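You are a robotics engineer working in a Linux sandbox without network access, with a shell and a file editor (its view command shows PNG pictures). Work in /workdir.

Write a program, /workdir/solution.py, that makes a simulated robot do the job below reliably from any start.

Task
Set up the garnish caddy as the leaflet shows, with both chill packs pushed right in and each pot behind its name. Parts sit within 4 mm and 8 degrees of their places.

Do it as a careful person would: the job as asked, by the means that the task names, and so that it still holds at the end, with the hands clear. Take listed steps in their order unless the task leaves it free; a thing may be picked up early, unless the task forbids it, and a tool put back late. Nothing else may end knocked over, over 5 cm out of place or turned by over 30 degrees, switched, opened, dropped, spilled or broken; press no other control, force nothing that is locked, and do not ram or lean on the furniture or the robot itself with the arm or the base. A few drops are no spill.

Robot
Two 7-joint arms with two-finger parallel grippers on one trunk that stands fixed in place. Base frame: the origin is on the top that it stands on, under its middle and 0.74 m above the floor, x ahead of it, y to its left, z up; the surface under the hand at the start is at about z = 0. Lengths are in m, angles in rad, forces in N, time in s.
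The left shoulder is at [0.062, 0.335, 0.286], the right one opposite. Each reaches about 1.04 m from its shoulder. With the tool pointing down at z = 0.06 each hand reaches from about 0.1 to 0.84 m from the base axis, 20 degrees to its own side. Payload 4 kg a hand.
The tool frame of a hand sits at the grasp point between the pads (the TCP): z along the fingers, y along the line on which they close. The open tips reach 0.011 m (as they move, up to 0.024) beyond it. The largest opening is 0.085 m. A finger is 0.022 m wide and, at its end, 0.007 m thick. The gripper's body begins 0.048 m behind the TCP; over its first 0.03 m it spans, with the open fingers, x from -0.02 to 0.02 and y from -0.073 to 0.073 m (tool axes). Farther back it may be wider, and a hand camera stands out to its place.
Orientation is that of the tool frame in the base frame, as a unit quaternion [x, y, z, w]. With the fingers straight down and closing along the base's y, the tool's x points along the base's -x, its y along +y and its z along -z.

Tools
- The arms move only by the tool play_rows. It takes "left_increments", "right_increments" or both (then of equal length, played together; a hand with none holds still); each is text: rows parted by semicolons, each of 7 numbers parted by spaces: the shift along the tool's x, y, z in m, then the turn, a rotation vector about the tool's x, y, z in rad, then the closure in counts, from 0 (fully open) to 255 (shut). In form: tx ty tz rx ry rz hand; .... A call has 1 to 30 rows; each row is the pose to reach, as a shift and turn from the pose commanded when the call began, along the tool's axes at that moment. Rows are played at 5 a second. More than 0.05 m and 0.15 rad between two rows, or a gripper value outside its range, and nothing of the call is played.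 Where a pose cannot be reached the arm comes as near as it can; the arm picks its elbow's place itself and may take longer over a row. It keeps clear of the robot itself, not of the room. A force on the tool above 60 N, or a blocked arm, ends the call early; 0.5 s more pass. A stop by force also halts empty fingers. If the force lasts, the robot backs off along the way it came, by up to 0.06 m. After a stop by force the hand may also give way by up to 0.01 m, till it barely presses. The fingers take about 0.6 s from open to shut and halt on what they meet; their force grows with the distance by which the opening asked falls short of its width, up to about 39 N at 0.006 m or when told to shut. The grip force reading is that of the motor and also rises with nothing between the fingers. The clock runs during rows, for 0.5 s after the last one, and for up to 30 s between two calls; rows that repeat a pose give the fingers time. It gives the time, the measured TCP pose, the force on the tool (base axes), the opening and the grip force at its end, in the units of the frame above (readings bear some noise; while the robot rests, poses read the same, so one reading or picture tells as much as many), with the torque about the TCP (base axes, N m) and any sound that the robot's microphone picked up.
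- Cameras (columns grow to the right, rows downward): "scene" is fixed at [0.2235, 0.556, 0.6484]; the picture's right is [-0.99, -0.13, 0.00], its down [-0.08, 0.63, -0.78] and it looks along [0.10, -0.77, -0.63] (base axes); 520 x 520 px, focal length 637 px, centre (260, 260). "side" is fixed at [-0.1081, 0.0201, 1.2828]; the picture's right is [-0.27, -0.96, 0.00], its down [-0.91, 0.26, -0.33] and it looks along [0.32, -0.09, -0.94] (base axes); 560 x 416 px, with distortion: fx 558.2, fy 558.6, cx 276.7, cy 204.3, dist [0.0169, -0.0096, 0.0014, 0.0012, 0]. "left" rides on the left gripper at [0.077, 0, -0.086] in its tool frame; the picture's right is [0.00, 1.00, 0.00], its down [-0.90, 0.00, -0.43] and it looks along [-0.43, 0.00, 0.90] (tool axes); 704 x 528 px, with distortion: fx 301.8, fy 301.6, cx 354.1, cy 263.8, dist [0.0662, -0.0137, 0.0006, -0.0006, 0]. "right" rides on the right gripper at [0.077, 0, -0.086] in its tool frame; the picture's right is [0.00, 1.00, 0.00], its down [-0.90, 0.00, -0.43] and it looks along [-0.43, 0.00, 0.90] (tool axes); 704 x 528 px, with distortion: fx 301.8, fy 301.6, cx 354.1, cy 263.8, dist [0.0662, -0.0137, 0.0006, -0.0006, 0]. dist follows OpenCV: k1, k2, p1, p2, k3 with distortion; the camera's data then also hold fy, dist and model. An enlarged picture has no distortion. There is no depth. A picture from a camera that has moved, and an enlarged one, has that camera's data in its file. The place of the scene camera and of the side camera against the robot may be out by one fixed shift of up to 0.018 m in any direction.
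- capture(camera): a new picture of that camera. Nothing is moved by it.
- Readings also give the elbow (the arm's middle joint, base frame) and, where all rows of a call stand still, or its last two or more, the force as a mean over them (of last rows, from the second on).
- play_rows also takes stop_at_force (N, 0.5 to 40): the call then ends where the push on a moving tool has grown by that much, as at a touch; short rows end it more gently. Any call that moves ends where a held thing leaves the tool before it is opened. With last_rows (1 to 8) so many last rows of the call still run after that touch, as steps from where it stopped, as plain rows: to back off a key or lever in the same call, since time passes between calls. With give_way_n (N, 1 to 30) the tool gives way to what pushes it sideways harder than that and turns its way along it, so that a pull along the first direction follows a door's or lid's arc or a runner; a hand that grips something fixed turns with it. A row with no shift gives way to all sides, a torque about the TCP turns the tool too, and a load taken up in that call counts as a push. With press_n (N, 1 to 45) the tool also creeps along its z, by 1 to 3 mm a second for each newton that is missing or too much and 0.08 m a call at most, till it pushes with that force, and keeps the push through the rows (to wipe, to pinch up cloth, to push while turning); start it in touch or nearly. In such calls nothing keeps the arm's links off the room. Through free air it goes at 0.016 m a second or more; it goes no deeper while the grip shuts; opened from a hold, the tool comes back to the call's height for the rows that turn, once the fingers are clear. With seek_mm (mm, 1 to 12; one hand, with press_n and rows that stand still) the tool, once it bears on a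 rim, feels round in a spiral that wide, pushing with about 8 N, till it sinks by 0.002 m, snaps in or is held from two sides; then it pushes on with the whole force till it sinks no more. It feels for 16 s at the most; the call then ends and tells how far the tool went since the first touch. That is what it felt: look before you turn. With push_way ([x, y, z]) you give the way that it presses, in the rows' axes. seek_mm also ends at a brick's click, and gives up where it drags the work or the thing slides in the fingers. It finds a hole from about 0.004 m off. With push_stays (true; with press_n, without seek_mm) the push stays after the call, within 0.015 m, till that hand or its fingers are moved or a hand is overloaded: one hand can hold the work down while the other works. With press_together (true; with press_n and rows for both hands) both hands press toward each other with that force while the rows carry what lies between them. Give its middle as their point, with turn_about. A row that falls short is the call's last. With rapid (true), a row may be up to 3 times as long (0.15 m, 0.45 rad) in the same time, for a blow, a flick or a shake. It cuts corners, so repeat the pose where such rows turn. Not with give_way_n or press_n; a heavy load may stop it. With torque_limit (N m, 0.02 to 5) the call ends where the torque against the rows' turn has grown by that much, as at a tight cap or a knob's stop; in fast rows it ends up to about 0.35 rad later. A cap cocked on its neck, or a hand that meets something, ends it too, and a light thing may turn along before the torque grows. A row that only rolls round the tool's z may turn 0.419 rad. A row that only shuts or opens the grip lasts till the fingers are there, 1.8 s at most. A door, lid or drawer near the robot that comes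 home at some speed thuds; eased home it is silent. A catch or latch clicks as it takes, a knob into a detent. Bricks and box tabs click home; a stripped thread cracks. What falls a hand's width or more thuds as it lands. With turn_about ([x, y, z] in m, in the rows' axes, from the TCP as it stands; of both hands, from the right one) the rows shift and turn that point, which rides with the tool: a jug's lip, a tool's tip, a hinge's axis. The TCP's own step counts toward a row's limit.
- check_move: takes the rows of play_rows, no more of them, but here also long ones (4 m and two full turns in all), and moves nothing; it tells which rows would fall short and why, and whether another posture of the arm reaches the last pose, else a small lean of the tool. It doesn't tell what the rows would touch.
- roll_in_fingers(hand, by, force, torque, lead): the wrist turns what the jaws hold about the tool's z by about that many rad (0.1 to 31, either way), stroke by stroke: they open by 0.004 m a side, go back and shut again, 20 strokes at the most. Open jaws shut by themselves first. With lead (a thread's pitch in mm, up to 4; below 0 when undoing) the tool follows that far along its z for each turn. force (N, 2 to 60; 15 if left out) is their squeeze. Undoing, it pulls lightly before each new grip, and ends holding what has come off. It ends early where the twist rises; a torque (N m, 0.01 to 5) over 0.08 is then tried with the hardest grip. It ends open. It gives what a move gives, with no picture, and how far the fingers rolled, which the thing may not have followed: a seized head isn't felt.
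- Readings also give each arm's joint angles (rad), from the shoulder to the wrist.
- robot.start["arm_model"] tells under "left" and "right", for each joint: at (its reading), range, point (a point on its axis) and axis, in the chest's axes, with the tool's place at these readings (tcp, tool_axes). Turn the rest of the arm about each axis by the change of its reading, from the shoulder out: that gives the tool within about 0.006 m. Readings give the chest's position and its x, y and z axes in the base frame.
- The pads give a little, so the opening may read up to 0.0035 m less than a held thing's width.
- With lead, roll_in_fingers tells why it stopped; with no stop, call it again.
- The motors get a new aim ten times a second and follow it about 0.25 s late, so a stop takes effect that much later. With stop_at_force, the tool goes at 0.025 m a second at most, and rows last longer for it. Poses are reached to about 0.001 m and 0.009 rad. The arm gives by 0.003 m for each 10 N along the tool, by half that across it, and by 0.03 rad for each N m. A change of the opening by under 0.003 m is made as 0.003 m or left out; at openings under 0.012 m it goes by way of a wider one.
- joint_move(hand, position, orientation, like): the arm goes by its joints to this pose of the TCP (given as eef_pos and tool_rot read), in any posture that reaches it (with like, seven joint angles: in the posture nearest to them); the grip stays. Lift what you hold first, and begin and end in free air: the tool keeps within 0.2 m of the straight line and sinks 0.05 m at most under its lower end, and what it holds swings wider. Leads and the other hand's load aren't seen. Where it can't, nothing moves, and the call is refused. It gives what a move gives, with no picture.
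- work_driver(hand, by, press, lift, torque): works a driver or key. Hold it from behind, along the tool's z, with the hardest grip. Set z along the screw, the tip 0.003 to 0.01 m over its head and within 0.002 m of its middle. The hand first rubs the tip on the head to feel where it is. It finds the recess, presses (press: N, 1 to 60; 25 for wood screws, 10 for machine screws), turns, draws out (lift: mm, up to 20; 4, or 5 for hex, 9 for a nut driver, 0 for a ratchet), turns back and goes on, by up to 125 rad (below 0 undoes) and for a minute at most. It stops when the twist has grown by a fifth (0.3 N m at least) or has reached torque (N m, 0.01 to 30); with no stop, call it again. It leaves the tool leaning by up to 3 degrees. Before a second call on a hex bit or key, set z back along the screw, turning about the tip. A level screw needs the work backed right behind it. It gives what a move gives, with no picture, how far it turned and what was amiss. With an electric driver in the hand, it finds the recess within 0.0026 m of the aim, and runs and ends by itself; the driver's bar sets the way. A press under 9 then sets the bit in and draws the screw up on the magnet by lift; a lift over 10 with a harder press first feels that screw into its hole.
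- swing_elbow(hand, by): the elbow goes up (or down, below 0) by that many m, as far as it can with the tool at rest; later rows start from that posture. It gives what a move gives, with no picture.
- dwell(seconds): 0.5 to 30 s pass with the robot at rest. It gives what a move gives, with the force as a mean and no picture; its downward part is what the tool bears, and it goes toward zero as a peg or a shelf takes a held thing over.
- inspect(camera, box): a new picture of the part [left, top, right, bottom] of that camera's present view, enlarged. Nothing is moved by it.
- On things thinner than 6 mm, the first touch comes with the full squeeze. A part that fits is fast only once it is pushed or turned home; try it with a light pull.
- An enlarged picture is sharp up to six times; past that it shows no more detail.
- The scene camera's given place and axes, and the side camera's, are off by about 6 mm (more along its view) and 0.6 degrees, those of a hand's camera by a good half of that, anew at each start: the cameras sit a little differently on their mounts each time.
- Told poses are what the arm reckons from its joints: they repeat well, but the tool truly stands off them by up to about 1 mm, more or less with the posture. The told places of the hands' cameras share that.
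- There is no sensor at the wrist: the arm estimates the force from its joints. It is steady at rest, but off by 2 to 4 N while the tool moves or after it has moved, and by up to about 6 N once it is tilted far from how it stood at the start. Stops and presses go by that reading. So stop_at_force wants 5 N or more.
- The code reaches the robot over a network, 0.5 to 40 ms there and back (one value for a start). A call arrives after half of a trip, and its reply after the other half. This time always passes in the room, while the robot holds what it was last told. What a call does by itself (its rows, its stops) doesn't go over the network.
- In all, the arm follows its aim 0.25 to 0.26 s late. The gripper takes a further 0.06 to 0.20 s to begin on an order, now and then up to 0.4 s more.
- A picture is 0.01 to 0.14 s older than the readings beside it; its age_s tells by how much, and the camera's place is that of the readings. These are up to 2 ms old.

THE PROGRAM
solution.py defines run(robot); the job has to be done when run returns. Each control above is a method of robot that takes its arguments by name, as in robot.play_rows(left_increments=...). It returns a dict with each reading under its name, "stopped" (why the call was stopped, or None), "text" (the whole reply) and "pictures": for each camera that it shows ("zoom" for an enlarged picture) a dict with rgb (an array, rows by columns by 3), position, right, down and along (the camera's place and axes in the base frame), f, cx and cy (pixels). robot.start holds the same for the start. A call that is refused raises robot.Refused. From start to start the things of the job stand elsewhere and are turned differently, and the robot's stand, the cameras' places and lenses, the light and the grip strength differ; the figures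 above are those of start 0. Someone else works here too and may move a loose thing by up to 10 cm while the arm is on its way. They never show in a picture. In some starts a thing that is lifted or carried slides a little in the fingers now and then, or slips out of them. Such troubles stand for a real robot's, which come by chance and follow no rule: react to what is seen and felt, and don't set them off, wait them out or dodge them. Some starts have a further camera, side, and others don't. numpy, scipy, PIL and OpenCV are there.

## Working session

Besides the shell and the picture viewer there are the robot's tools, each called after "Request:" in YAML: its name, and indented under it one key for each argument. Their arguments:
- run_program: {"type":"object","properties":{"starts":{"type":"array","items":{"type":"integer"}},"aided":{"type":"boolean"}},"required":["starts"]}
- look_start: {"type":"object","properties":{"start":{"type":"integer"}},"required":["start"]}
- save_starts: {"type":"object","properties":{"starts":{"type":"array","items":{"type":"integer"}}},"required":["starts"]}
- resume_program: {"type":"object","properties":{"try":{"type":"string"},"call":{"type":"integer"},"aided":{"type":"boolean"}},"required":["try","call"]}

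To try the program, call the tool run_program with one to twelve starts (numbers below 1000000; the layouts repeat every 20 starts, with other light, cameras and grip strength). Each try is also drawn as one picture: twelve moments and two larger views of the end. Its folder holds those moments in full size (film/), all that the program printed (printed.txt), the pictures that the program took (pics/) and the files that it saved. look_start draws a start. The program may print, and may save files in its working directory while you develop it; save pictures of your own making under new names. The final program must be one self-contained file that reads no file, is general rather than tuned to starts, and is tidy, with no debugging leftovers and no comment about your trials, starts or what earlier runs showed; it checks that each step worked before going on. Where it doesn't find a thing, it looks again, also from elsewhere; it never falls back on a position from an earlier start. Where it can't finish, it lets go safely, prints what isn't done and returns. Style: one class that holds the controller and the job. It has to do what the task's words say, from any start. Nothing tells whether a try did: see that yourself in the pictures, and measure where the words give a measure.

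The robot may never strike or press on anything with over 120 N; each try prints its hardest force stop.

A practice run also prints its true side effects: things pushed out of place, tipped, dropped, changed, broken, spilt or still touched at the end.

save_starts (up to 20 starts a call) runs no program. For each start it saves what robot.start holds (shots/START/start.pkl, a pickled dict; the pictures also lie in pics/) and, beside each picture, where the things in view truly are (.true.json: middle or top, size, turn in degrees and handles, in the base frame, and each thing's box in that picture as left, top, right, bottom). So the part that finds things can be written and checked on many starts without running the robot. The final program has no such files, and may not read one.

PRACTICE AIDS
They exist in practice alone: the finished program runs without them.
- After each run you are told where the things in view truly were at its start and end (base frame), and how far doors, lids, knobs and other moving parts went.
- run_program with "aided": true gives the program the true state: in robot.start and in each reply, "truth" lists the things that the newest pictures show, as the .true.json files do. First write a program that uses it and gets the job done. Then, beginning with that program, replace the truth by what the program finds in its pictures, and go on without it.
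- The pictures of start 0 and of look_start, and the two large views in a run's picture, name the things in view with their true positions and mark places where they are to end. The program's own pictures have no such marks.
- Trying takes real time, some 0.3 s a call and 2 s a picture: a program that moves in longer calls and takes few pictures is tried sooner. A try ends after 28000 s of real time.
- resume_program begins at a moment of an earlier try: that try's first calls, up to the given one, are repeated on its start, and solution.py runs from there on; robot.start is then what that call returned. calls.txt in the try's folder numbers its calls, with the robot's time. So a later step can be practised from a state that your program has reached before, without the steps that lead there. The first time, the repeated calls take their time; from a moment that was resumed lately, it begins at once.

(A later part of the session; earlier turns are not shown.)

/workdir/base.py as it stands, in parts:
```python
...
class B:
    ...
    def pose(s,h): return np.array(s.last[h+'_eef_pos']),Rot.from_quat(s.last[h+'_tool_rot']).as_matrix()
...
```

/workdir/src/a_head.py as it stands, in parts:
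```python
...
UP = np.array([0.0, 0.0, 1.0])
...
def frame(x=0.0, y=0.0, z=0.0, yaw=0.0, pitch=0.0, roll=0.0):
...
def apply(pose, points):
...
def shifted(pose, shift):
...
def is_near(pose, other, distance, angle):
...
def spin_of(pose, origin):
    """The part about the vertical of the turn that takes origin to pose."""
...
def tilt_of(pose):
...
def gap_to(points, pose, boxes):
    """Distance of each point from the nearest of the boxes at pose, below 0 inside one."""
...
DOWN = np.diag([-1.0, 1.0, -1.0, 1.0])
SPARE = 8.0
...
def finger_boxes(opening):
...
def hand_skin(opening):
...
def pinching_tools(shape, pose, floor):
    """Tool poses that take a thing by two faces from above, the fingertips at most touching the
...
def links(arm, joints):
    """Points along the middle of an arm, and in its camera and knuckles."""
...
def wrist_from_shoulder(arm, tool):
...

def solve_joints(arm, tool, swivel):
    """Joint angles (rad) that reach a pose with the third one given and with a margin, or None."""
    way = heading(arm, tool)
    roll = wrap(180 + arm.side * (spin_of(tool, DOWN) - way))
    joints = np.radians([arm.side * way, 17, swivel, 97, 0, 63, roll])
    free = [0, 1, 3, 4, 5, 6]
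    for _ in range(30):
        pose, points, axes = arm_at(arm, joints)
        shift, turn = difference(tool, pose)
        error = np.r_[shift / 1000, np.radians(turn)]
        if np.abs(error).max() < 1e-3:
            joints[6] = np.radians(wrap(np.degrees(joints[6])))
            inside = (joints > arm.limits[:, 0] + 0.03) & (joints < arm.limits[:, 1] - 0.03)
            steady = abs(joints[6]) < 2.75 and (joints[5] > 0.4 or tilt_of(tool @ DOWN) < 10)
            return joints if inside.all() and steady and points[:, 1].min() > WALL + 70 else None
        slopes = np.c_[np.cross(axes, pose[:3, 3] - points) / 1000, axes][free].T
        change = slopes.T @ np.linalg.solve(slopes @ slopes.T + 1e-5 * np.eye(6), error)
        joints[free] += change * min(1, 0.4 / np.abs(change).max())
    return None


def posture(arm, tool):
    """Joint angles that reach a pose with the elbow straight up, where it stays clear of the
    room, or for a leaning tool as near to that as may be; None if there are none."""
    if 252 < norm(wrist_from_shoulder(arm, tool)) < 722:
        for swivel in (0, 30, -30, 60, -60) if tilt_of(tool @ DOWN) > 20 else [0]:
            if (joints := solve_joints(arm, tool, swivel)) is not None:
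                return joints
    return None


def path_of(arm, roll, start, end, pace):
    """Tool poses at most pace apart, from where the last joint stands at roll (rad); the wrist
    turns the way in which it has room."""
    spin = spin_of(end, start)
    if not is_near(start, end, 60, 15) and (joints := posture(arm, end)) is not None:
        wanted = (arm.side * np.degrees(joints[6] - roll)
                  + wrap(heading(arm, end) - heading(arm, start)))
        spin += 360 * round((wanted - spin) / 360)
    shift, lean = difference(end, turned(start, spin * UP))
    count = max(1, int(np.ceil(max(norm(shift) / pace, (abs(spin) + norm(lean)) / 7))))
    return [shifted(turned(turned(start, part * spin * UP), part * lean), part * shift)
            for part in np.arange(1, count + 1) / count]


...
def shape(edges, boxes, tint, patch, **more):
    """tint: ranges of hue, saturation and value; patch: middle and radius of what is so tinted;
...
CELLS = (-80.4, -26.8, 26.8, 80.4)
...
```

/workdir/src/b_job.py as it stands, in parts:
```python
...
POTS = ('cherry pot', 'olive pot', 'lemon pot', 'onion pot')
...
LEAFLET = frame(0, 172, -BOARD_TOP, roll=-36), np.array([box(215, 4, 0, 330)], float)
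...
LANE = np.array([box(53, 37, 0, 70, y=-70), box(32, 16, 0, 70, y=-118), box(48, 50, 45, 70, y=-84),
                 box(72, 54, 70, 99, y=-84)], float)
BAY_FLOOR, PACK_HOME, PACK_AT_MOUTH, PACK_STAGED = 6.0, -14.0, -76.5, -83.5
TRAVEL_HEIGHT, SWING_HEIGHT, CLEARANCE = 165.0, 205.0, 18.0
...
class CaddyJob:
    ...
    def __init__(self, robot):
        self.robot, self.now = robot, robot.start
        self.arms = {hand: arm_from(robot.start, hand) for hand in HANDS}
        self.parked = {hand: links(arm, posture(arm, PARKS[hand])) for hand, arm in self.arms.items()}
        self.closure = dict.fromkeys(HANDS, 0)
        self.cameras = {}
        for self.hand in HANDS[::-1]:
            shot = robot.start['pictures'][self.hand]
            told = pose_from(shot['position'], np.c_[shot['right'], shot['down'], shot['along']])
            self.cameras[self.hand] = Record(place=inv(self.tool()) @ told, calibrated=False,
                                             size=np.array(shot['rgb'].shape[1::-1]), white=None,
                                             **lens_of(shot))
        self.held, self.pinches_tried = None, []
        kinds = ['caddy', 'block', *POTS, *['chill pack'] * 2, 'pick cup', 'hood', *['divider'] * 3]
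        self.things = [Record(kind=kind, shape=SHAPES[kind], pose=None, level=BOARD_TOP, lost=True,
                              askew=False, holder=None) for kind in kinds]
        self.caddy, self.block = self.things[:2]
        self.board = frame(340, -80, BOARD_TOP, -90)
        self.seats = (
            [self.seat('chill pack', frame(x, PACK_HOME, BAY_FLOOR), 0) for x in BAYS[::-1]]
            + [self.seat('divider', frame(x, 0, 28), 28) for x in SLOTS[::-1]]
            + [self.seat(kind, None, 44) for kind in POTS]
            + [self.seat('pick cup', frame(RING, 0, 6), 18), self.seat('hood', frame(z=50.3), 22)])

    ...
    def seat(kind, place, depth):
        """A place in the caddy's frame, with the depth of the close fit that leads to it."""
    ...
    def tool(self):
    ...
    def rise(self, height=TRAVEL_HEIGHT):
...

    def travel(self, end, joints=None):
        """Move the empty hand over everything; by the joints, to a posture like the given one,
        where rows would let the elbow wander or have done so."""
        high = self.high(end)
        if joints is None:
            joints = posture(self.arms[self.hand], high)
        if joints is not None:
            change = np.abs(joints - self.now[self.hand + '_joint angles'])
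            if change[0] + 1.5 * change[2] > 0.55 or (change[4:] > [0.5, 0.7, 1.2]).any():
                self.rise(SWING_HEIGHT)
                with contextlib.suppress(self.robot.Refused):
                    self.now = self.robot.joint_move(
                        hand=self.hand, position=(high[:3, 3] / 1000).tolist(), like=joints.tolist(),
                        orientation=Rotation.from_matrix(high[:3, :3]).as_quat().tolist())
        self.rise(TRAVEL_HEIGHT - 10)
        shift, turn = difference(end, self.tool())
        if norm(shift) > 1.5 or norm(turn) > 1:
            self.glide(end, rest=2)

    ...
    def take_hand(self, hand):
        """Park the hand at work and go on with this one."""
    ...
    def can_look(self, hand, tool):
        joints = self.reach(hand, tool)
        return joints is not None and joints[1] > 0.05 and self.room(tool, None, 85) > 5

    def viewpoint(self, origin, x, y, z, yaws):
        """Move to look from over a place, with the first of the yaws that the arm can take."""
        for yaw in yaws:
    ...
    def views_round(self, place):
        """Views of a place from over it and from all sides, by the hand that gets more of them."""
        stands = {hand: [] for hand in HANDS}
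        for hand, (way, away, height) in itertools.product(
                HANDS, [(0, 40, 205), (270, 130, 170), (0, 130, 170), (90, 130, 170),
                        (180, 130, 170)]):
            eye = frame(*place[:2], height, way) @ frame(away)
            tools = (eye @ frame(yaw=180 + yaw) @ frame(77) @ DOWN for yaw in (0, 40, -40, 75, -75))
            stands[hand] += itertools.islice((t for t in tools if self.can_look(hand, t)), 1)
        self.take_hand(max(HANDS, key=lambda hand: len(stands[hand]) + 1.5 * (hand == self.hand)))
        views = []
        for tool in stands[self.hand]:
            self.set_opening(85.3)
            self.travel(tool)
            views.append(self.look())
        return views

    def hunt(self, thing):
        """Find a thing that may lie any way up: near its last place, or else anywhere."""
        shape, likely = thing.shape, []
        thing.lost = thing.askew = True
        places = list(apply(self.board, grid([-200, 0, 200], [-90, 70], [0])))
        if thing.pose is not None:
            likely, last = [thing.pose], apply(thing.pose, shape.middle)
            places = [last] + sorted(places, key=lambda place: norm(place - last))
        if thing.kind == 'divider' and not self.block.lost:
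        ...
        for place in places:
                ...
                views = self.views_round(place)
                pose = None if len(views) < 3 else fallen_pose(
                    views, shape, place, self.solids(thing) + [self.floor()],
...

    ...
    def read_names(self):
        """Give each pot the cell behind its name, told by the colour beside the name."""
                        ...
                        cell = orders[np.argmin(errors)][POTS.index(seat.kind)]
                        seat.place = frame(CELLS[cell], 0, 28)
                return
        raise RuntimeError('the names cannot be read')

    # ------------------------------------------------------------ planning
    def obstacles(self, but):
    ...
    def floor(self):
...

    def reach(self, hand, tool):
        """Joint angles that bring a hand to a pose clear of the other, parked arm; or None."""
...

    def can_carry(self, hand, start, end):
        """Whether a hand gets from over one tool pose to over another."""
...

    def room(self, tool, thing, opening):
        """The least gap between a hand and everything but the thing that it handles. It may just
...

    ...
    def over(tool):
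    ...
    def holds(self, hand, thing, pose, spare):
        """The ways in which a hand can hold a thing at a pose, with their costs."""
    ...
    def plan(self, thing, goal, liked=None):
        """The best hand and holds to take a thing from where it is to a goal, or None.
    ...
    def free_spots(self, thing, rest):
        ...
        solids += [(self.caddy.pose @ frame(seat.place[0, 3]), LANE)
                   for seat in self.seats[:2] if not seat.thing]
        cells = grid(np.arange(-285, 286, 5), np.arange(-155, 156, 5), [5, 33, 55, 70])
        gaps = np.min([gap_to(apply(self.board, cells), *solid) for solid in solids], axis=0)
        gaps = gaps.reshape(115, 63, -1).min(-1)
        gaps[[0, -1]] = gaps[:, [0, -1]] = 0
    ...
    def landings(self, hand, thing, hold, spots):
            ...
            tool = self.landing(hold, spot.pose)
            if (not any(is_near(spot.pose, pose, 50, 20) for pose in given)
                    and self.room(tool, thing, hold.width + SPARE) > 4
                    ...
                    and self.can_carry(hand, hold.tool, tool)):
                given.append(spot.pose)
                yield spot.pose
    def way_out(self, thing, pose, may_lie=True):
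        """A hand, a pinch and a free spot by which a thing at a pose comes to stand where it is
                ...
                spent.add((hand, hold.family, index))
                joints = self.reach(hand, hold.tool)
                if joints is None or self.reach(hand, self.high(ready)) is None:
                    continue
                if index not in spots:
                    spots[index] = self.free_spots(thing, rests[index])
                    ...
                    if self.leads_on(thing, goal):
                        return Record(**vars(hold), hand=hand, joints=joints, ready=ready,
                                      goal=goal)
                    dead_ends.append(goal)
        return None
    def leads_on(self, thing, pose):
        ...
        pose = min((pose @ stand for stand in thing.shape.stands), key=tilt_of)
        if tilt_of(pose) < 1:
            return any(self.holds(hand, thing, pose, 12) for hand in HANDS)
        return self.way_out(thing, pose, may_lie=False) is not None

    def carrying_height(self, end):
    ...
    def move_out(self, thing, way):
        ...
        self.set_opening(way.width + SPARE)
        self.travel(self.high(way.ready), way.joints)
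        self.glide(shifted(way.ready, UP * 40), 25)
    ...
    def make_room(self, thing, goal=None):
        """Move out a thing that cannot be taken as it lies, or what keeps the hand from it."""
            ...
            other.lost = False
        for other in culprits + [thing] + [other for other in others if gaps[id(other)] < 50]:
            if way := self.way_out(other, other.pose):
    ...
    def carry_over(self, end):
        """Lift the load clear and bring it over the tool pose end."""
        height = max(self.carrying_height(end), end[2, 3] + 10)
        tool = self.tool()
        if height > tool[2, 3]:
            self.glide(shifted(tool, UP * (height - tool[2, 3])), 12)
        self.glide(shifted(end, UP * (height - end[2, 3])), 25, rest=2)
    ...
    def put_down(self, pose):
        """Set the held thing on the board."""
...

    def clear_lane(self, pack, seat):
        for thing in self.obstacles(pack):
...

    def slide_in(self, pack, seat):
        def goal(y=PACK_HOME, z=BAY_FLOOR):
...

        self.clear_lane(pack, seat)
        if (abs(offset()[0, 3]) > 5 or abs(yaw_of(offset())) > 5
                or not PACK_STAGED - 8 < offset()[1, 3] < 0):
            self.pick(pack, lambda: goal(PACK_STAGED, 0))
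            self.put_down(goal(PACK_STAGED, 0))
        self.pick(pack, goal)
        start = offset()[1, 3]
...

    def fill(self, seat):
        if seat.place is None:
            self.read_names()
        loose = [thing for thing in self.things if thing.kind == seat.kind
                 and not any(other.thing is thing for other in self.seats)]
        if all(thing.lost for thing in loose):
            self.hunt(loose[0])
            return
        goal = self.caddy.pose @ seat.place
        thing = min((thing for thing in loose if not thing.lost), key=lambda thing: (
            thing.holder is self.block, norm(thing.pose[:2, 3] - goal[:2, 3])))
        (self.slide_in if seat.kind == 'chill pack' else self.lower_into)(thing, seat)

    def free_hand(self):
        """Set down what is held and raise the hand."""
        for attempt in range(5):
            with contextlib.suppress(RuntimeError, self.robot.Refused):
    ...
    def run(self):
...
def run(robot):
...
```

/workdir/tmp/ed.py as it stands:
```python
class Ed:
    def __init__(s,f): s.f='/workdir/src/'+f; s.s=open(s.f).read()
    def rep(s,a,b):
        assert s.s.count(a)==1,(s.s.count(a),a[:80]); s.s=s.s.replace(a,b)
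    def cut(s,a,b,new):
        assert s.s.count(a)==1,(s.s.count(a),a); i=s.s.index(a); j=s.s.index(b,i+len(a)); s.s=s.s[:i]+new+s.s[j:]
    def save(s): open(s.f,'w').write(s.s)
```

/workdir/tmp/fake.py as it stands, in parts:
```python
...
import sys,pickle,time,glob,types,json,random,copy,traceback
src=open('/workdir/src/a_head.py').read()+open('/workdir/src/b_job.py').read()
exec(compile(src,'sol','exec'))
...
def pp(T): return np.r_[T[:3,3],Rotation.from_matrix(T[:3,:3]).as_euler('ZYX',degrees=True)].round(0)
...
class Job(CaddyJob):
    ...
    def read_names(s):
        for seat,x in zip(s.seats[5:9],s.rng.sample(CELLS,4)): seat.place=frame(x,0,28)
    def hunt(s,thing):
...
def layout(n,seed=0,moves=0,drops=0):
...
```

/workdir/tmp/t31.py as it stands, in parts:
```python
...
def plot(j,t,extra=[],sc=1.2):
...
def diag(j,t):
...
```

View /workdir/tmp/m.png

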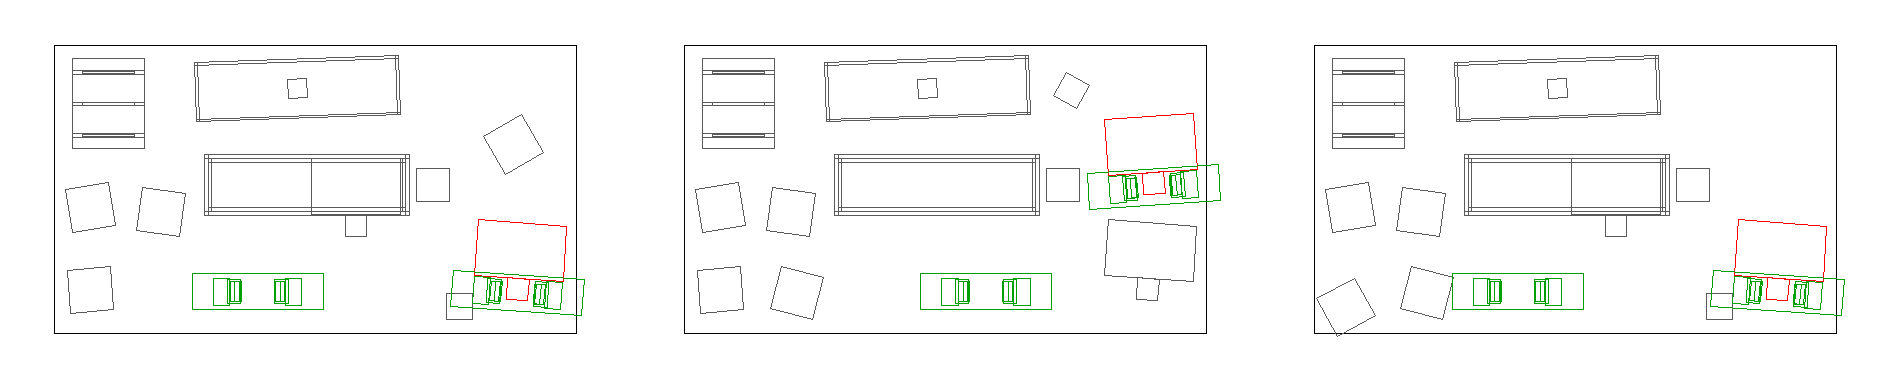

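```bash
cd /workdir/tmp && cat > e42.py <<'EOF'
from ed import Ed
e=Ed('b_job.py')
e.rep("""                   for seat in self.seats[:2] if not seat.thing]
""","""                   for seat in self.seats[:2] if not seat.thing]
        solids += [(pack.pose @ pack.shape.grip, finger_boxes(36)) for pack in self.obstacles(thing)
                   if pack.kind == 'chill pack' and not pack.holder]
""")
e.rep("""        if tilt_of(pose) < 1:
            return any(self.holds(hand, thing, pose, 12) for hand in HANDS)
        return self.way_out(thing, pose, may_lie=False) is not None
""","""        if tilt_of(pose) > 1:
            return self.way_out(thing, pose, may_lie=False) is not None
        goal = self.first_stop(next(seat for seat in self.seats
                                    if seat.kind == thing.kind and not seat.thing))
        return any(self.reach(hand, place) is not None and self.can_carry(hand, pick.tool, place)
                   for hand in HANDS for pick in self.holds(hand, thing, pose, 12)
                   for place in (goal @ turn @ thing.shape.grip for turn in thing.shape.turns))

    def first_stop(self, seat):
        \"\"\"The pose to which a seat's thing is carried: a chill pack's is before its bay.\"\"\"
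        if seat.kind == 'chill pack':
            return self.caddy.pose @ frame(seat.place[0, 3], PACK_STAGED)
        return self.caddy.pose @ seat.place
""")
e.rep("""            self.pick(pack, lambda: goal(PACK_STAGED, 0))
            self.put_down(goal(PACK_STAGED, 0))
""","""            self.pick(pack, lambda: self.first_stop(seat))
            self.put_down(self.first_stop(seat))
""")
e.rep("self.seat(kind, None, 44)","self.seat(kind, frame(z=28), 44)")
e.rep("self.held, self.pinches_tried = None, []","self.held, self.pinches_tried, self.names_read = None, [], False")
e.rep("""                        seat.place = frame(CELLS[cell], 0, 28)
                return
""","""                        seat.place = frame(CELLS[cell], 0, 28)
                self.names_read = True
                return
""")
e.cut("    def fill(self, seat):","    def free_hand(",'''    def fill(self, seat):
        if seat.kind in POTS and not self.names_read:
            self.read_names()
        if seat.kind == 'chill pack':
            self.clear_lane(seat)
        loose = [thing for thing in self.things if thing.kind == seat.kind
                 and not any(other.thing is thing for other in self.seats)]
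        if all(thing.lost for thing in loose):
            return self.hunt(loose[0])
        goal = self.first_stop(seat)
        thing = min((thing for thing in loose if not thing.lost), key=lambda thing: (
            thing.holder is self.block, thing.holder is None and self.plan(thing, goal) is None,
            norm(thing.pose[:2, 3] - goal[:2, 3])))
        (self.slide_in if seat.kind == 'chill pack' else self.lower_into)(thing, seat)

''')
e.cut("    def clear_lane(self","    def slide_in(",'''    def clear_lane(self, seat, pack=None):
        """Move out what stands before a bay: all but the chill packs, or all but the given one."""
        for thing in self.obstacles(pack):
            lane = self.caddy.pose @ frame(seat.place[0, 3])
            if (thing.shape.pinches and not thing.holder and (pack or thing.kind != seat.kind)
                    and gap_to(apply(thing.pose, thing.shape.skin), lane, LANE).min() < 3):
                self.make_room(thing)

''')
e.rep("self.clear_lane(pack, seat)","self.clear_lane(seat, pack)")
e.save()
EOF
python3 e42.py; sed -i "s/s.rng.sample(CELLS,4)): seat.place=frame(x,0,28)/s.rng.sample(CELLS,4)): seat.place=frame(x,0,28); s.names_read=True/" fake.py
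export OMP_NUM_THREADS=1 OPENBLAS_NUM_THREADS=1; (timeout 570 python3 fake.py 0 0 0 0 2 4 6 8 10 12 14 16 18 > o1.txt & timeout 570 python3 fake.py 0 0 0 1 3 5 7 9 11 13 15 17 19 > o2.txt; wait); cat o1.txt o2.txt | grep -v "^== .*set up" | sort | uniq -c | cut -c1-170; grep -c "set up" o1.txt o2.txt;  (timeout 400 python3 fake.py 1 0.3 0 0 2 4 6 8 10 12 14 16 18 > o1.txt & timeout 400 python3 fake.py 1 0.3 0 1 3 5 7 9 11 13 15 17 19 > o2.txt; wait); cat o1.txt o2.txt | grep -v "  moved"| cut -c1-150
```

```text
      1      move chill pack left 62 lean 15>15 to tilt 0
      1      move olive pot left 48 lean 0>0 to tilt 0
     13      move pick cup left 29.3 lean 0>0 to tilt 0
o1.txt:10
o2.txt:10
== 0 The garnish caddy is set up. calls 203 pics 119 cpu 10
     move pick cup left 29.3 lean 0>0 to tilt 0
     move olive pot left 48 lean 0>0 to tilt 0
== 2 The garnish caddy is set up. calls 185 pics 110 cpu 10
     move pick cup left 29.3 lean 0>0 to tilt 0
== 4 The garnish caddy is set up. calls 179 pics 109 cpu 9
     move pick cup left 29.3 lean 0>0 to tilt 0
== 6 The garnish caddy is set up. calls 175 pics 109 cpu 9
     move pick cup left 29.3 lean 0>0 to tilt 0
== 8 The garnish caddy is set up. calls 177 pics 109 cpu 9
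     move pick cup left 29.3 lean 0>0 to tilt 0
== 10 The garnish caddy is set up. calls 152 pics 101 cpu 7
== 12 The garnish caddy is set up. calls 178 pics 109 cpu 8
     move pick cup left 29.3 lean 0>0 to tilt 0
== 14 The garnish caddy is set up. calls 156 pics 101 cpu 6
== 16 The garnish caddy is set up. calls 198 pics 118 cpu 11
     move olive pot left 48 lean 0>0 to tilt 0
     move onion pot left 48 lean 0>0 to tilt 0
== 18 The garnish caddy is set up. calls 176 pics 109 cpu 11
     move pick cup left 29.3 lean 0>0 to tilt 0
== 1 The garnish caddy is set up. calls 200 pics 118 cpu 10
     move pick cup left 29.3 lean 0>0 to tilt 0
     move onion pot left 48 lean 0>0 to tilt 0
== 3 The garnish caddy is set up. calls 153 pics 101 cpu 6
== 5 The garnish caddy is set up. calls 175 pics 109 cpu 10
     move pick cup left 29.3 lean 0>0 to tilt 0
== 7 The garnish caddy is set up. calls 155 pics 101 cpu 6
== 9 The garnish caddy is set up. calls 178 pics 109 cpu 9
     move pick cup left 29.3 lean 0>0 to tilt 0
== 11 The garnish caddy is set up. calls 197 pics 118 cpu 10
     move pick cup left 29.3 lean 0>0 to tilt 0
     move chill pack left 62 lean 15>15 to tilt 0
== 13 The garnish caddy is set up. calls 178 pics 109 cpu 8
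     move pick cup left 29.3 lean 0>0 to tilt 0
== 15 The garnish caddy is set up. calls 177 pics 109 cpu 8
     move pick cup left 29.3 lean 0>0 to tilt 0
== 17 The garnish caddy is set up. calls 178 pics 109 cpu 9
     move pick cup left 29.3 lean 0>0 to tilt 0
== 19 The garnish caddy is set up. calls 153 pics 101 cpu 6
```

```bash
cd /workdir/tmp && cat > e43.py <<'EOF'
from ed import Ed
e=Ed('b_job.py')
e.cut("    def clear_lane(self","    def slide_in(",'''    def clear_lane(self, seat, but):
        """Move out what stands before a bay."""
        for _ in range(6):
            lane = self.caddy.pose @ frame(seat.place[0, 3])
            things = [thing for thing in self.obstacles(None) if thing.shape.pinches
                      and not thing.holder and not any(thing is other for other in but)
                      and gap_to(apply(thing.pose, thing.shape.skin), lane, LANE).min() < 3]
            if not things:
                return
            self.make_room(things[0])
        raise RuntimeError('the way into the bay does not get clear')

''')
e.rep("self.clear_lane(seat, pack)","self.clear_lane(seat, but=[pack])")
e.rep("""        if seat.kind == 'chill pack':
            self.clear_lane(seat)
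        loose = [thing for thing in self.things if thing.kind == seat.kind
                 and not any(other.thing is thing for other in self.seats)]
""","""        loose = [thing for thing in self.things if thing.kind == seat.kind
                 and not any(other.thing is thing for other in self.seats)]
        if seat.kind == 'chill pack':
            self.clear_lane(seat, but=loose)
""")
e.save()
EOF
python3 e43.py; export OMP_NUM_THREADS=1 OPENBLAS_NUM_THREADS=1; (timeout 570 python3 fake.py 2 0.05 0.25 0 2 4 6 8 10 12 14 16 18 > o1.txt & timeout 570 python3 fake.py 2 0.05 0.25 1 3 5 7 9 11 13 15 17 19 > o2.txt; wait); cat o1.txt o2.txt | grep -v "  moved\|lean 0>0 to tilt 0"| cut -c1-150
```

```text
== 0 The garnish caddy is set up. calls 320 pics 167 cpu 25
     drop chill pack [ 260. -314.   12.  -79.    0.    0.]
     drop lemon pot [ 295.  135.   36. -126.    0.   90.]
     move lemon pot left 48 lean 0>0 to tilt 90
     move lemon pot right 48 lean 30>60 to tilt 0
     VIEWS 2 [ 245. -305.   12.  -90.    0.    0.]
     drop lemon pot [ 247. -379.   36.  -34.   -0.  -90.]
     move lemon pot left 48 lean 30>60 to tilt 0
== 2 The garnish caddy is set up. calls 231 pics 128 cpu 14
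     drop cherry pot [ 265.  175.   36. -102.  -90.    0.]
     move cherry pot left 48 lean 45>45 to tilt 0
     SHORT 0.049 [ 278.  236.  203. -109.  -45.  180.] [ 0.51  0.59  1.26  2.25 -0.76  1.64 -3.05]
== 4 The garnish caddy is set up. calls 219 pics 128 cpu 14
     drop lemon pot [180.  83.  36. 163.   0.  90.]
     move lemon pot right 48 lean 30>60 to tilt 0
== 6 The garnish caddy is set up. calls 222 pics 128 cpu 15
     drop onion pot [319. 117.  36. 151.   0.  90.]
     move onion pot left 48 lean 30>60 to tilt 0
== 8 Not done: olive pot, lemon pot, onion pot, pick cup, hood (rows). calls 331 pics 133 cpu 56
     drop chill pack [ 427. -304.   12. -104.    0.    0.]
     drop cherry pot [ 331.  202.   36. -131.   -0.  -90.]
     move cherry pot right 48 lean 30>60 to tilt 0
     drop olive pot [247. 111.  36. -24.   0.  90.]
     move olive pot left 48 lean 30>60 to tilt 0
     drop olive pot [ 263. -251.   36.   82.  -90.    0.]
     move olive pot left 48 lean 0>0 to tilt 90
     move olive pot right 48 lean 30>60 to tilt 0
     SHORT 0.029 [ 284. -274.  101.  -60.  -60.  180.] [ 1.35  0.83  0.12  2.34  0.8   0.97 -3.05]
     WALL [ 3.05  1.66 -0.84  2.53 -1.68 -0.71 -2.19]
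     SHORT 0.812 [ 284. -274.   82.   51.  -60. -180.] [ 3.05  1.84 -1.17  2.53 -1.89 -0.92 -2.24]
     WALL [ 3.05  1.84 -1.32  2.53 -2.   -0.55 -2.16]
     SHORT 0.618 [ 284. -274.   80.   65.  -60. -180.] [ 3.05  1.64 -1.34  2.53 -2.27 -0.46 -2.23]
     WALL [ 3.05  1.64 -1.34  2.53 -2.27 -0.46 -2.23]
     SHORT 1.399 [ 284. -274.   79.   72.  -60.  180.] [ 3.05  2.16 -1.61  2.35 -2.63 -1.7  -1.6 ]
     WALL [ 3.05  2.16 -1.61  2.35 -2.63 -1.7  -1.6 ]
     SHORT 1.209 [ 284. -274.   78.   78.  -60. -180.] [ 3.05  1.48 -1.53  2.53 -2.45 -1.15 -1.75]
     WALL [ 3.05  1.74 -1.44  2.53 -2.27 -0.38 -1.88]
     SHORT 1.503 [ 284. -274.   75.   92.  -60. -180.] [ 2.89  0.64 -1.46  2.53 -2.39 -1.09 -0.77]
== 10 The garnish caddy is set up. calls 235 pics 137 cpu 12
     drop chill pack [ 266. -312.   12.  -94.    0.    0.]
     drop chill pack [ 369. -311.   12.  -77.    0.    0.]
     drop olive pot [ 278.   64.   36. -145.    0.   90.]
     move olive pot right 48 lean 30>60 to tilt 0
     SHORT 0.055 [ 253. -215.  168.  159.  -58.  170.] [ 0.09  0.7   0.23  1.97 -0.5   1.52 -3.05]
== 12 The garnish caddy is set up. calls 172 pics 110 cpu 8
     drop chill pack [ 383. -319.   12.  -85.    0.    0.]
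== 14 The garnish caddy is set up. calls 235 pics 137 cpu 14
     drop pick cup [ 456. -229.   27.   71.   30.   90.]
     move pick cup right 29.3 lean 0>0 to tilt 90
     move pick cup right 29.3 lean 30>60 to tilt 0
     SHORT 0.045 [ 339. -305.  161.  -46.  -60.  180.] [ 1.21  0.61  0.07  2.53  1.18  1.01 -3.05]
     WALL [-0.5   2.2   3.02  2.   -2.2  -2.04  3.05]
     SHORT 0.330 [ 339. -305.  110.  106.  -60. -180.] [-0.45  2.2   3.02  1.89 -2.24 -2.04  3.05]
     WALL [-0.39  2.2   3.02  1.75 -2.27 -2.04  3.05]
     SHORT 0.697 [ 339. -305.  106.  120.  -60. -180.] [-0.35  2.2   3.03  1.55 -2.27 -2.04  3.05]
     WALL [-0.3   2.17  3.05  1.16 -2.19 -2.04  3.05]
     SHORT 0.862 [ 339. -305.  101.  134.  -60. -180.] [-0.23  2.07  2.61  1.12 -2.6  -2.04 -3.05]
     WALL [-0.34  2.15  3.05  1.3  -2.19 -2.04 -2.42]
     SHORT 0.645 [ 339. -305.   97.  148.  -60. -180.] [-0.32  2.09  3.05  1.16 -2.14 -2.04 -2.29]
     WALL [-0.31  2.02  3.05  1.01 -2.02 -2.04 -2.11]
     SHORT 0.913 [ 339. -305.   92.  162.  -60.  180.] [-0.3   1.95  3.05  0.87 -1.87 -2.04 -1.91]
     WALL [-0.27  1.87  3.05  0.74 -1.66 -2.04 -1.66]
     SHORT 1.123 [ 339. -305.   87.  175.  -60. -180.] [-0.24  1.8   3.05  0.69 -1.42 -2.04 -1.39]
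     WALL [-0.19  1.74  3.05  0.68 -1.23 -2.04 -1.17]
     SHORT 1.097 [ 339. -305.   83. -171.  -60. -180.] [-0.14  1.67  3.05  0.67 -1.11 -2.04 -0.99]
     WALL [-0.14  1.67  3.05  0.67 -1.11 -2.04 -0.99]
     SHORT 1.070 [ 339. -305.   80. -164.  -60. -180.] [-0.12  1.58  3.05  0.63 -1.15 -2.04 -0.93]
     drop hood [ 494.  -78.   12. -110.    0.    0.]
== 16 Not done: divider, cherry pot, olive pot, lemon pot, onion pot, pick cup, hood (something does not stay upright). calls 1093 pics 409 cpu 135
     drop chill pack [ 416. -247.   12.  -97.    0.    0.]
     drop divider [506.  89.  13. -88. -90.   0.]
     ERR RuntimeError('something does not stay upright')
     ERR RuntimeError('something does not stay upright')
     move hood right 22 lean 15>15 to tilt 0
     move hood right 22 lean 15>15 to tilt 0
     ERR RuntimeError('something does not stay upright')
     move hood right 22 lean 15>15 to tilt 0
     move hood right 22 lean 15>15 to tilt 0
     move hood right 22 lean 15>15 to tilt 0
== 18 The garnish caddy is set up. calls 363 pics 192 cpu 18
     drop chill pack [ 366. -277.   12.  -97.    0.    0.]
     drop divider [463.  84.  13. -88. -90.   0.]
     move divider right 58 lean 0>0 to tilt 90
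     move divider right 58 lean 30>60 to tilt 180
     drop cherry pot [332. 219.  36.  44.   0.  90.]
     move cherry pot right 48 lean 45>45 to tilt 0
     drop hood [447. -69.  12. -89.   0.   0.]
     drop hood [478. -47.  12. -92.   0.   0.]
     drop hood [447. -63.  12. -82.   0.   0.]
== 1 The garnish caddy is set up. calls 279 pics 155 cpu 19
     drop chill pack [ 271. -261.   12.  -90.    0.    0.]
     drop cherry pot [339. 188.  36. 158.   0.  90.]
     move cherry pot left 48 lean 30>60 to tilt 0
     SHORT 0.011 [292. -99. 135.   0. -22. 150.] [ 1.32  0.43  0.25  2.3  -3.05  0.22  2.04]
     drop olive pot [211. 114.  36. 175.  -0. -90.]
     move olive pot left 48 lean 30>60 to tilt 0
== 3 The garnish caddy is set up. calls 376 pics 192 cpu 26
     drop divider [463.  83.  13. -85. -90.   0.]
     move divider right 58 lean 0>0 to tilt 90
     move divider right 58 lean 30>60 to tilt 180
     drop divider [260. -68.  13. -20. -90.   0.]
     move divider right 58 lean 30>60 to tilt 180
     drop divider [ 271. -163.   13.  -38.   90.    0.]
     move divider right 58 lean 30>60 to tilt 180
     drop lemon pot [ 246.  184.   36. -132.    0.   90.]
     move lemon pot right 48 lean 0>0 to tilt 90
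     move lemon pot left 48 lean 30>60 to tilt 0
     SHORT 0.008 [ 246.  186.   71. -120.  -60.  180.] [-0.37  0.93 -0.13  2.23 -0.72  0.97  3.05]
== 5 The garnish caddy is set up. calls 215 pics 127 cpu 15
     drop cherry pot [336. 189.  36.  73.  -0. -90.]
     move cherry pot right 48 lean 30>60 to tilt 0
     SHORT 0.006 [ 284. -254.   59.  -60.  -60. -180.] [ 1.43  0.96  0.2   2.26  0.74  0.88 -3.05]
== 7 Not done: pick cup, hood (rows). calls 367 pics 155 cpu 18
     drop olive pot [227. 116.  36. -58.  90.   0.]
     move olive pot right 48 lean 30>60 to tilt 0
     drop olive pot [219.   6.  36.  27.   0.  90.]
     move olive pot right 48 lean 30>60 to tilt 0
     drop pick cup [ 444. -262.   27. -179.  -30.   90.]
     move pick cup right 29.3 lean 47>45 to tilt 0
     drop pick cup [ 368. -266.   27.   90.   60.   90.]
     move pick cup right 29.3 lean 30>60 to tilt 0
     SHORT 0.057 [ 319. -285.  147.  -46.  -60. -180.] [ 1.34  0.67  0.1   2.51  1.08  0.97 -3.05]
     WALL [ 1.94 -0.84  2.83  2.45 -0.88  0.79  3.05]
     SHORT 0.005 [ 319. -285.   78. -171.  -60. -180.] [ 3.05 -1.08  2.8   1.55  0.21  1.63  2.92]
     HIT hand cherry pot -1.5 [ 319. -285.   62. -115.  -60. -180.]
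     SHORT 0.175 [ 319. -285.   60. -108.  -60. -180.] [ 3.05 -1.32  2.17  1.85  0.95  1.87  2.67]
     HIT hand cherry pot -3.3 [ 319. -285.   54.  -88.  -60. -180.]
     SHORT 0.312 [ 319. -285.   52.  -81.  -60. -180.] [ 3.05 -1.54  1.95  2.11  1.15  2.04  2.49]
     HIT hand cherry pot -3.0 [ 319. -285.   50.  -74.  -60. -180.]
     SHORT 0.451 [ 319. -285.   48.  -67.  -60.  180.] [ 3.05 -1.59  1.95  2.25  1.19  2.04  2.41]
     ERR Refused('rows')
     ERR Refused('rows')
     ERR Refused('rows')
== 9 The garnish caddy is set up. calls 276 pics 155 cpu 20
     drop chill pack [ 270. -327.   12.  -70.    0.    0.]
     drop olive pot [231. 105.  36.  85.   0.  90.]
     move olive pot left 48 lean 30>60 to tilt 0
     drop hood [ 496.  -12.   12. -113.    0.    0.]
== 11 The garnish caddy is set up. calls 298 pics 166 cpu 18
     move chill pack left 62 lean 15>15 to tilt 0
     drop pick cup [ 490. -231.   27. -105.   15.   90.]
     move pick cup right 29.3 lean 30>60 to tilt 0
     WALL [-0.33  0.91 -0.58  1.54  0.23  1.33 -0.55]
     SHORT 0.006 [ 416. -318.  205.  -15.   60. -180.] [-0.34  1.06 -0.57  1.12  0.07  2.04 -0.5 ]
     drop hood [463. -12.  12. -73.   0.   0.]
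     drop hood [464.  16.  12. -79.   0.   0.]
     drop hood [448.  10.  12. -98.   0.   0.]
== 13 The garnish caddy is set up. calls 293 pics 155 cpu 25
     drop olive pot [ 257.   84.   36. -163.   90.    0.]
     move olive pot left 48 lean 0>0 to tilt 90
     move olive pot left 48 lean 30>60 to tilt 0
     drop pick cup [ 435. -165.   27.  159.   30.  -90.]
     move pick cup right 29.3 lean 30>60 to tilt 0
== 15 The garnish caddy is set up. calls 175 pics 109 cpu 9
== 17 The garnish caddy is set up. calls 396 pics 203 cpu 19
     drop chill pack [ 456. -265.   12. -104.    0.    0.]
     drop divider [398.  85.  13.  63.  90.   0.]
     move divider left 58 lean 30>60 to tilt 0
     drop onion pot [369. 132.  36.  13. -90.   0.]
     move onion pot right 48 lean 30>60 to tilt 0
     drop onion pot [ 266.  189.   36. -148.  -90.    0.]
     move onion pot left 48 lean 30>60 to tilt 0
     drop pick cup [ 478. -258.   27.   65.  -15.  -90.]
     move pick cup right 29.3 lean 30>60 to tilt 0
     WALL [-0.4   0.77 -1.09  2.16  1.23  0.93 -1.88]
     SHORT 0.010 [ 416. -318.  165.  -15.   60.  180.] [-0.51  1.31 -1.11  1.13  0.38  2.04 -0.84]
     WALL [-0.51  1.29 -1.1   1.13  0.37  2.04 -0.84]
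     SHORT 0.023 [ 416. -318.  181.  -15.   60.  180.] [-0.5   1.28 -1.1   1.12  0.35  2.04 -0.84]
     WALL [-0.5   1.26 -1.09  1.12  0.34  2.04 -0.84]
     SHORT 0.046 [ 416. -318.  205.  -15.   60.  180.] [-0.5   1.23 -1.08  1.11  0.31  2.04 -0.83]
     drop hood [474. -73.  12. -66.   0.   0.]
== 19 The garnish caddy is set up. calls 223 pics 128 cpu 14
     drop pick cup [ 428. -257.   27.  170.  -75.  -90.]
     move pick cup right 29.3 lean 0>0 to tilt 90
     move pick cup left 29.3 lean 41>60 to tilt 0
```

```bash
cd /workdir/tmp && grep -h REFUSED ../runs/*/log.txt | cut -d' ' -f3- | sed 's/^ *//' | cut -c1-250 | sort | uniq -c | sort -rn | head -8; cat > e44.py <<'EOF'
from ed import Ed
e=Ed('a_head.py')
e.cut("def posture(arm, tool):","def path_of(",'''def posture(arm, *tools):
    """Joint angles that reach the first pose, and from there the others, with the elbow straight
    up, where it stays clear of the room, or for a leaning tool as near to that as may be; None
    if there are none."""
    if all(252 < norm(wrist_from_shoulder(arm, tool)) < 722 for tool in tools):
        for swivel in [0] if is_steep(tools[0]) else np.radians([0, 30, -30, 60, -60]):
            found = [solve_joints(arm, tool, swivel) for tool in tools]
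            if all(joints is not None for joints in found) and np.ptp(found, axis=0).max() < 1:
                return found[0]
    return None


''')
e.rep("joints = np.radians([arm.side * way, 17, swivel, 97, 0, 63, roll])","joints = np.radians([arm.side * way, 17, swivel, 97, 0, 63, roll])")
e.rep("np.radians([0, 30, -30, 60, -60])","[0, 30, -30, 60, -60]")
e.rep("def solve_joints(","""def is_steep(tool):
    return tilt_of(tool @ DOWN) < 20


def solve_joints(""")
e.rep("""    spin = spin_of(end, start)
    if not is_near(start, end, 60, 15) and (joints := posture(arm, end)) is not None:
""","""    spin = spin_of(end, start)
    far = abs(spin) > 15 or norm((end - start)[:2, 3]) > 80
    if far and (joints := posture(arm, end)) is not None:
""")
e.save()
e=Ed('b_job.py')
e.cut("    def reach(self","    def room(",'''    def reach(self, hand, *tools):
        """Joint angles that bring a hand to a pose clear of the other, parked arm, and from which
        it gets to the further poses; or None."""
        arm, other = self.arms[hand], self.parked[HANDS[1 - HANDS.index(hand)]]
        joints = posture(arm, *tools)
        clear = joints is not None and cdist(links(arm, joints), other).min() > 115
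        return joints if clear else None

    def can_carry(self, hand, start, end):
        """Whether rows take a hand from over one tool pose to over another."""
        start, end = shifted(start, UP * 80), shifted(end, UP * 80)
        joints = self.reach(hand, start)
        return joints is not None and all(
            self.reach(hand, pose) is not None
            for pose in path_of(self.arms[hand], joints[6], start, end, 20)[::-3])

''')
e.rep("""            joints = self.reach(hand, tool)
            if joints is None or self.reach(hand, self.over(tool)) is None:
                continue
            if (room := self.room(tool, thing, shape.width + spare)) > 1:
""","""            joints = self.reach(hand, tool, self.over(tool))
            if joints is not None and (room := self.room(tool, thing, shape.width + spare)) > 1:
""")
e.cut("""            if (not any(is_near(spot.pose, pose, 50, 20) for pose in given)""","""                given.append""","""            if any(is_near(spot.pose, pose, 50, 20) for pose in given):
                continue
            by_rows = is_steep(hold.tool) and is_steep(tool)
            if (self.room(tool, thing, hold.width + SPARE) > 4
                    and self.reach(hand, tool, self.high(tool)) is not None
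                    and (not by_rows or self.can_carry(hand, hold.tool, tool))):
""")
e.rep("""                joints = self.reach(hand, hold.tool)
                if joints is None or self.reach(hand, self.high(ready)) is None:
                    continue
""","""                if self.reach(hand, hold.tool, ready, self.high(ready), self.high(hold.tool)) is None:
                    continue
""")
e.rep("""                        return Record(**vars(hold), hand=hand, joints=joints, ready=ready,
                                      goal=goal)
""","""                        return Record(**vars(hold), hand=hand, ready=ready, goal=goal)
""")
e.rep("self.travel(self.high(way.ready), way.joints)","self.travel(self.high(way.ready), way.ready, way.tool, self.high(way.tool))")
e.cut("    def travel(self","        if joints is not None:",'''    def travel(self, end, *later):
        """Move the hand over everything; by the joints, to a posture that suits the later poses,
        where rows would let the elbow wander or have done so."""
        high = self.high(end)
        joints = posture(self.arms[self.hand], high, *later)
''')
e.rep('''        """Lift the load clear and bring it over the tool pose end."""
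''','''        """Lift the load clear and bring it over the tool pose end."""
        if not (is_steep(end) and is_steep(self.tool())):
            self.rise(SWING_HEIGHT)
            self.travel(self.high(end), end)
''')
e.rep("gaps[id(other)] < 50","gaps[id(other)] < 35")
e.save()
EOF
python3 e44.py; export OMP_NUM_THREADS=1 OPENBLAS_NUM_THREADS=1; (timeout 570 python3 fake.py 2 0.05 0.25 0 2 4 6 8 10 12 14 16 18 > o1.txt & timeout 570 python3 fake.py 2 0.05 0.25 1 3 5 7 9 11 13 15 17 19 > o2.txt; wait); cat o1.txt o2.txt | grep -B1 "==\|SHORT\|WALL\|HIT\|ERR\|VIEWS\|Error" | grep -v "^--"| cut -c1-150
```

```text
      1 REFUSED joint_move it found no way there; nothing moved
== 0 The garnish caddy is set up. calls 250 pics 142 cpu 15
     drop chill pack [ 292. -354.   12. -108.    0.    0.]
     VIEWS 2 [ 292. -354.   12. -108.    0.    0.]
     drop chill pack [ 383. -315.   12.  -85.    0.    0.]
== 2 The garnish caddy is set up. calls 229 pics 129 cpu 15
     move cherry pot left 48 lean 45>45 to tilt 0
== 4 The garnish caddy is set up. calls 220 pics 128 cpu 17
     move lemon pot right 48 lean 30>60 to tilt 0
== 6 The garnish caddy is set up. calls 223 pics 128 cpu 14
     move onion pot left 48 lean 30>60 to tilt 0
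== 8 The garnish caddy is set up. calls 323 pics 172 cpu 25
     moved pick cup
== 10 The garnish caddy is set up. calls 233 pics 137 cpu 10
     move olive pot right 48 lean 30>60 to tilt 0
== 12 The garnish caddy is set up. calls 172 pics 110 cpu 9
     drop chill pack [ 383. -319.   12.  -85.    0.    0.]
== 14 The garnish caddy is set up. calls 241 pics 138 cpu 19
     drop hood [ 494.  -78.   12. -110.    0.    0.]
== 16 Not done: divider, cherry pot, olive pot, lemon pot, onion pot, pick cup, hood (something does not stay upright). calls 1093 pics 409 cpu 140
     move hood right 22 lean 0>0 to tilt 0
     ERR RuntimeError('something does not stay upright')
     move hood right 22 lean 0>0 to tilt 0
     ERR RuntimeError('something does not stay upright')
     move hood right 22 lean 15>15 to tilt 0
     ERR RuntimeError('something does not stay upright')
     move hood right 22 lean 15>15 to tilt 0
== 18 The garnish caddy is set up. calls 350 pics 186 cpu 21
     drop hood [447. -63.  12. -82.   0.   0.]
== 1 The garnish caddy is set up. calls 280 pics 155 cpu 20
     move olive pot left 48 lean 30>60 to tilt 0
== 3 The garnish caddy is set up. calls 409 pics 204 cpu 27
     moved hood
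== 5 The garnish caddy is set up. calls 220 pics 128 cpu 15
     move cherry pot right 48 lean 30>60 to tilt 0
== 7 The garnish caddy is set up. calls 338 pics 176 cpu 27
     move pick cup right 29.3 lean 30>60 to tilt 0
== 9 The garnish caddy is set up. calls 272 pics 154 cpu 17
     drop hood [ 496.  -12.   12. -113.    0.    0.]
== 11 The garnish caddy is set up. calls 300 pics 166 cpu 14
     drop hood [448.  10.  12. -98.   0.   0.]
== 13 The garnish caddy is set up. calls 297 pics 156 cpu 28
     move pick cup right 29.3 lean 30>60 to tilt 0
== 15 The garnish caddy is set up. calls 175 pics 109 cpu 10
     moved hood
== 17 The garnish caddy is set up. calls 400 pics 204 cpu 19
     moved hood
== 19 The garnish caddy is set up. calls 224 pics 128 cpu 13
```

```bash
cd /workdir/tmp && cat > e45.py <<'EOF'
from ed import Ed
e=Ed('b_job.py')
e.cut("        stands = {hand: [] for hand in HANDS}","        self.take_hand(max(",'''        stands = {hand: [] for hand in HANDS}
        eyes = [frame(*place[:2], 205) @ frame(40)] + [
            frame(*place[:2], 170, way) @ frame(130) for way in (270, 0, 90, 180, 315, 45, 135, 225)]
        for hand, eye in itertools.product(HANDS, eyes):
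            tools = (eye @ frame(yaw=180 + yaw) @ frame(77) @ DOWN for yaw in (0, 40, -40, 75, -75))
            if len(stands[hand]) < 5:
                stands[hand] += itertools.islice((t for t in tools if self.can_look(hand, t)), 1)
''')
e.rep("None if len(views) < 3 else","None if len(views) < 2 else")
e.save()
EOF
python3 e45.py; cat > t39.py <<'EOF'
from fake import *
from t31 import plot,diag
from PIL import Image
class Stop(BaseException): pass
j=layout(16,2,.05,.25); fh=j.free_hand
def f():
    if 'upright' in repr(sys.exc_info()[1]): raise Stop
    fh()
j.free_hand=f
try: j.run()
except Stop: pass
print(j.notes); t=[t for t in j.things if t.askew][0]; print(pp(t.pose),diag(j,t))
ex=[]
for h in pinching_tools(t.shape,t.pose,j.floor()):
    if tilt_of(h.tool@DOWN)<1: 
        pts=apply(h.tool,hand_skin(h.width+SPARE)); print(h.width,pp(h.tool),round(j.room(h.tool,t,h.width+SPARE),1),'leaf',gap_to(pts,j.board@LEAFLET[0],LEAFLET[1]).min().round(),[j.reach(x,h.tool) is not None for x in HANDS])
Image.fromarray(plot(j,t,ex,1.5)).save('m.png')
# number of views over the board
j=layout(10); out=[]
for y in (180,90,0,-90,-180):
    row=[]
    for x in range(-320,321,80):
        j.travel=lambda *a:None; row.append(len(j.views_round(apply(j.board,[x,y,0]))))
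    print(row)
EOF
python3 t39.py | cut -c1-400
```

```text
['drop chill pack [ 416. -247.   12.  -97.    0.    0.]', "ERR RuntimeError('slipped')", 'drop divider [506.  89.  13. -88. -90.   0.]', "ERR RuntimeError('slipped')", 'move hood right 22 lean 0>0 to tilt 0', 'move hood right 22 lean 0>0 to tilt 0', 'move hood right 22 lean 0>0 to tilt 0', 'move hood right 22 lean 0>0 to tilt 0', 'move hood right 22 lean 0>0 to tilt 0']
[506.  89.  13. -88. -90.   0.] (314, {(1, 58, 'land'): 156, (0, 58, 'land'): 56, (1, 44, 'land'): 130})
58 [506.  95.  31.  92.   0. 180.] -14.0 leaf -4.0 [True, True]
58 [506.  95.  31. -88.   0. 180.] -14.0 leaf -4.0 [True, True]
58 [506.  95.  31.  92.   0. 180.] -14.0 leaf -4.0 [True, True]
58 [506.  95.  31. -88.   0. 180.] -14.0 leaf -4.0 [True, True]
58 [505. 103.  31.  92.   0. 180.] -13.9 leaf -4.0 [True, True]
58 [505. 103.  31. -88.   0. 180.] -13.9 leaf -4.0 [True, True]
58 [505. 103.  31.  92.   0. 180.] -13.9 leaf -4.0 [True, True]
58 [505. 103.  31. -88.   0. 180.] -13.9 leaf -4.0 [True, True]
58 [505. 111.  31.  92.   0. 180.] -14.0 leaf -4.0 [True, True]
58 [505. 111.  31. -88.   0. 180.] -14.0 leaf -4.0 [True, True]
58 [505. 111.  31.  92.   0. 180.] -14.0 leaf -4.0 [True, True]
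58 [505. 111.  31. -88.   0. 180.] -14.0 leaf -4.0 [True, True]
58 [505. 119.  31.  92.   0. 180.] -14.0 leaf -4.0 [True, True]
58 [505. 119.  31. -88.   0. 180.] -14.0 leaf -4.0 [True, True]
58 [505. 119.  31.  92.   0. 180.] -14.0 leaf -4.0 [True, True]
58 [505. 119.  31. -88.   0. 180.] -14.0 leaf -4.0 [True, True]
58 [504. 127.  31.  92.   0. 180.] -14.0 leaf -4.0 [True, True]
58 [504. 127.  31. -88.   0. 180.] -14.0 leaf -4.0 [True, True]
58 [504. 127.  31.  92.   0. 180.] -14.0 leaf -4.0 [True, True]
58 [504. 127.  31. -88.   0. 180.] -14.0 leaf -4.0 [True, True]
44 [ 528.  112.   31. -178.    0.  180.] -14.0 leaf -4.0 [True, True]
44 [528. 112.  31.   2.  -0. 180.] -14.0 leaf -4.0 [True, True]
44 [ 528.  112.   25. -178.    0.  180.] -14.0 leaf -4.0 [True, True]
44 [528. 112.  25.   2.  -0. 180.] -14.0 leaf -4.0 [True, True]
44 [ 516.  112.   34. -178.    0.  180.] -7.7 leaf 2.0 [True, True]
44 [516. 112.  34.   2.  -0. 180.] -13.8 leaf -4.0 [True, True]
44 [ 516.  112.   34. -178.    0.  180.] -7.7 leaf 2.0 [True, True]
44 [516. 112.  34.   2.  -0. 180.] -13.8 leaf -4.0 [True, True]
44 [ 505.  111.   34. -178.    0.  180.] -5.6 leaf 12.0 [True, True]
44 [505. 111.  34.   2.  -0. 180.] -6.8 leaf 3.0 [True, True]
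44 [ 505.  111.   34. -178.    0.  180.] -5.6 leaf 12.0 [True, True]
44 [505. 111.  34.   2.  -0. 180.] -6.8 leaf 3.0 [True, True]
44 [ 494.  111.   34. -178.    0.  180.] -5.9 leaf 21.0 [True, True]
44 [494. 111.  34.   2.  -0. 180.] -5.9 leaf 12.0 [True, True]
44 [ 494.  111.   34. -178.    0.  180.] -5.9 leaf 21.0 [True, True]
44 [494. 111.  34.   2.  -0. 180.] -5.9 leaf 12.0 [True, True]
44 [ 482.  110.   34. -178.    0.  180.] -6.7 leaf 31.0 [True, True]
44 [482. 110.  34.   2.  -0. 180.] -6.7 leaf 22.0 [True, True]
44 [ 482.  110.   34. -178.    0.  180.] -6.7 leaf 31.0 [True, True]
44 [482. 110.  34.   2.  -0. 180.] -6.7 leaf 22.0 [True, True]
[5, 5, 5, 5, 5, 5, 5, 5, 5]
[5, 5, 5, 5, 5, 5, 5, 5, 5]
[5, 5, 5, 5, 5, 5, 5, 5, 5]
[5, 5, 5, 5, 5, 5, 5, 4, 3]
[5, 5, 5, 5, 5, 5, 5, 5, 3]
```

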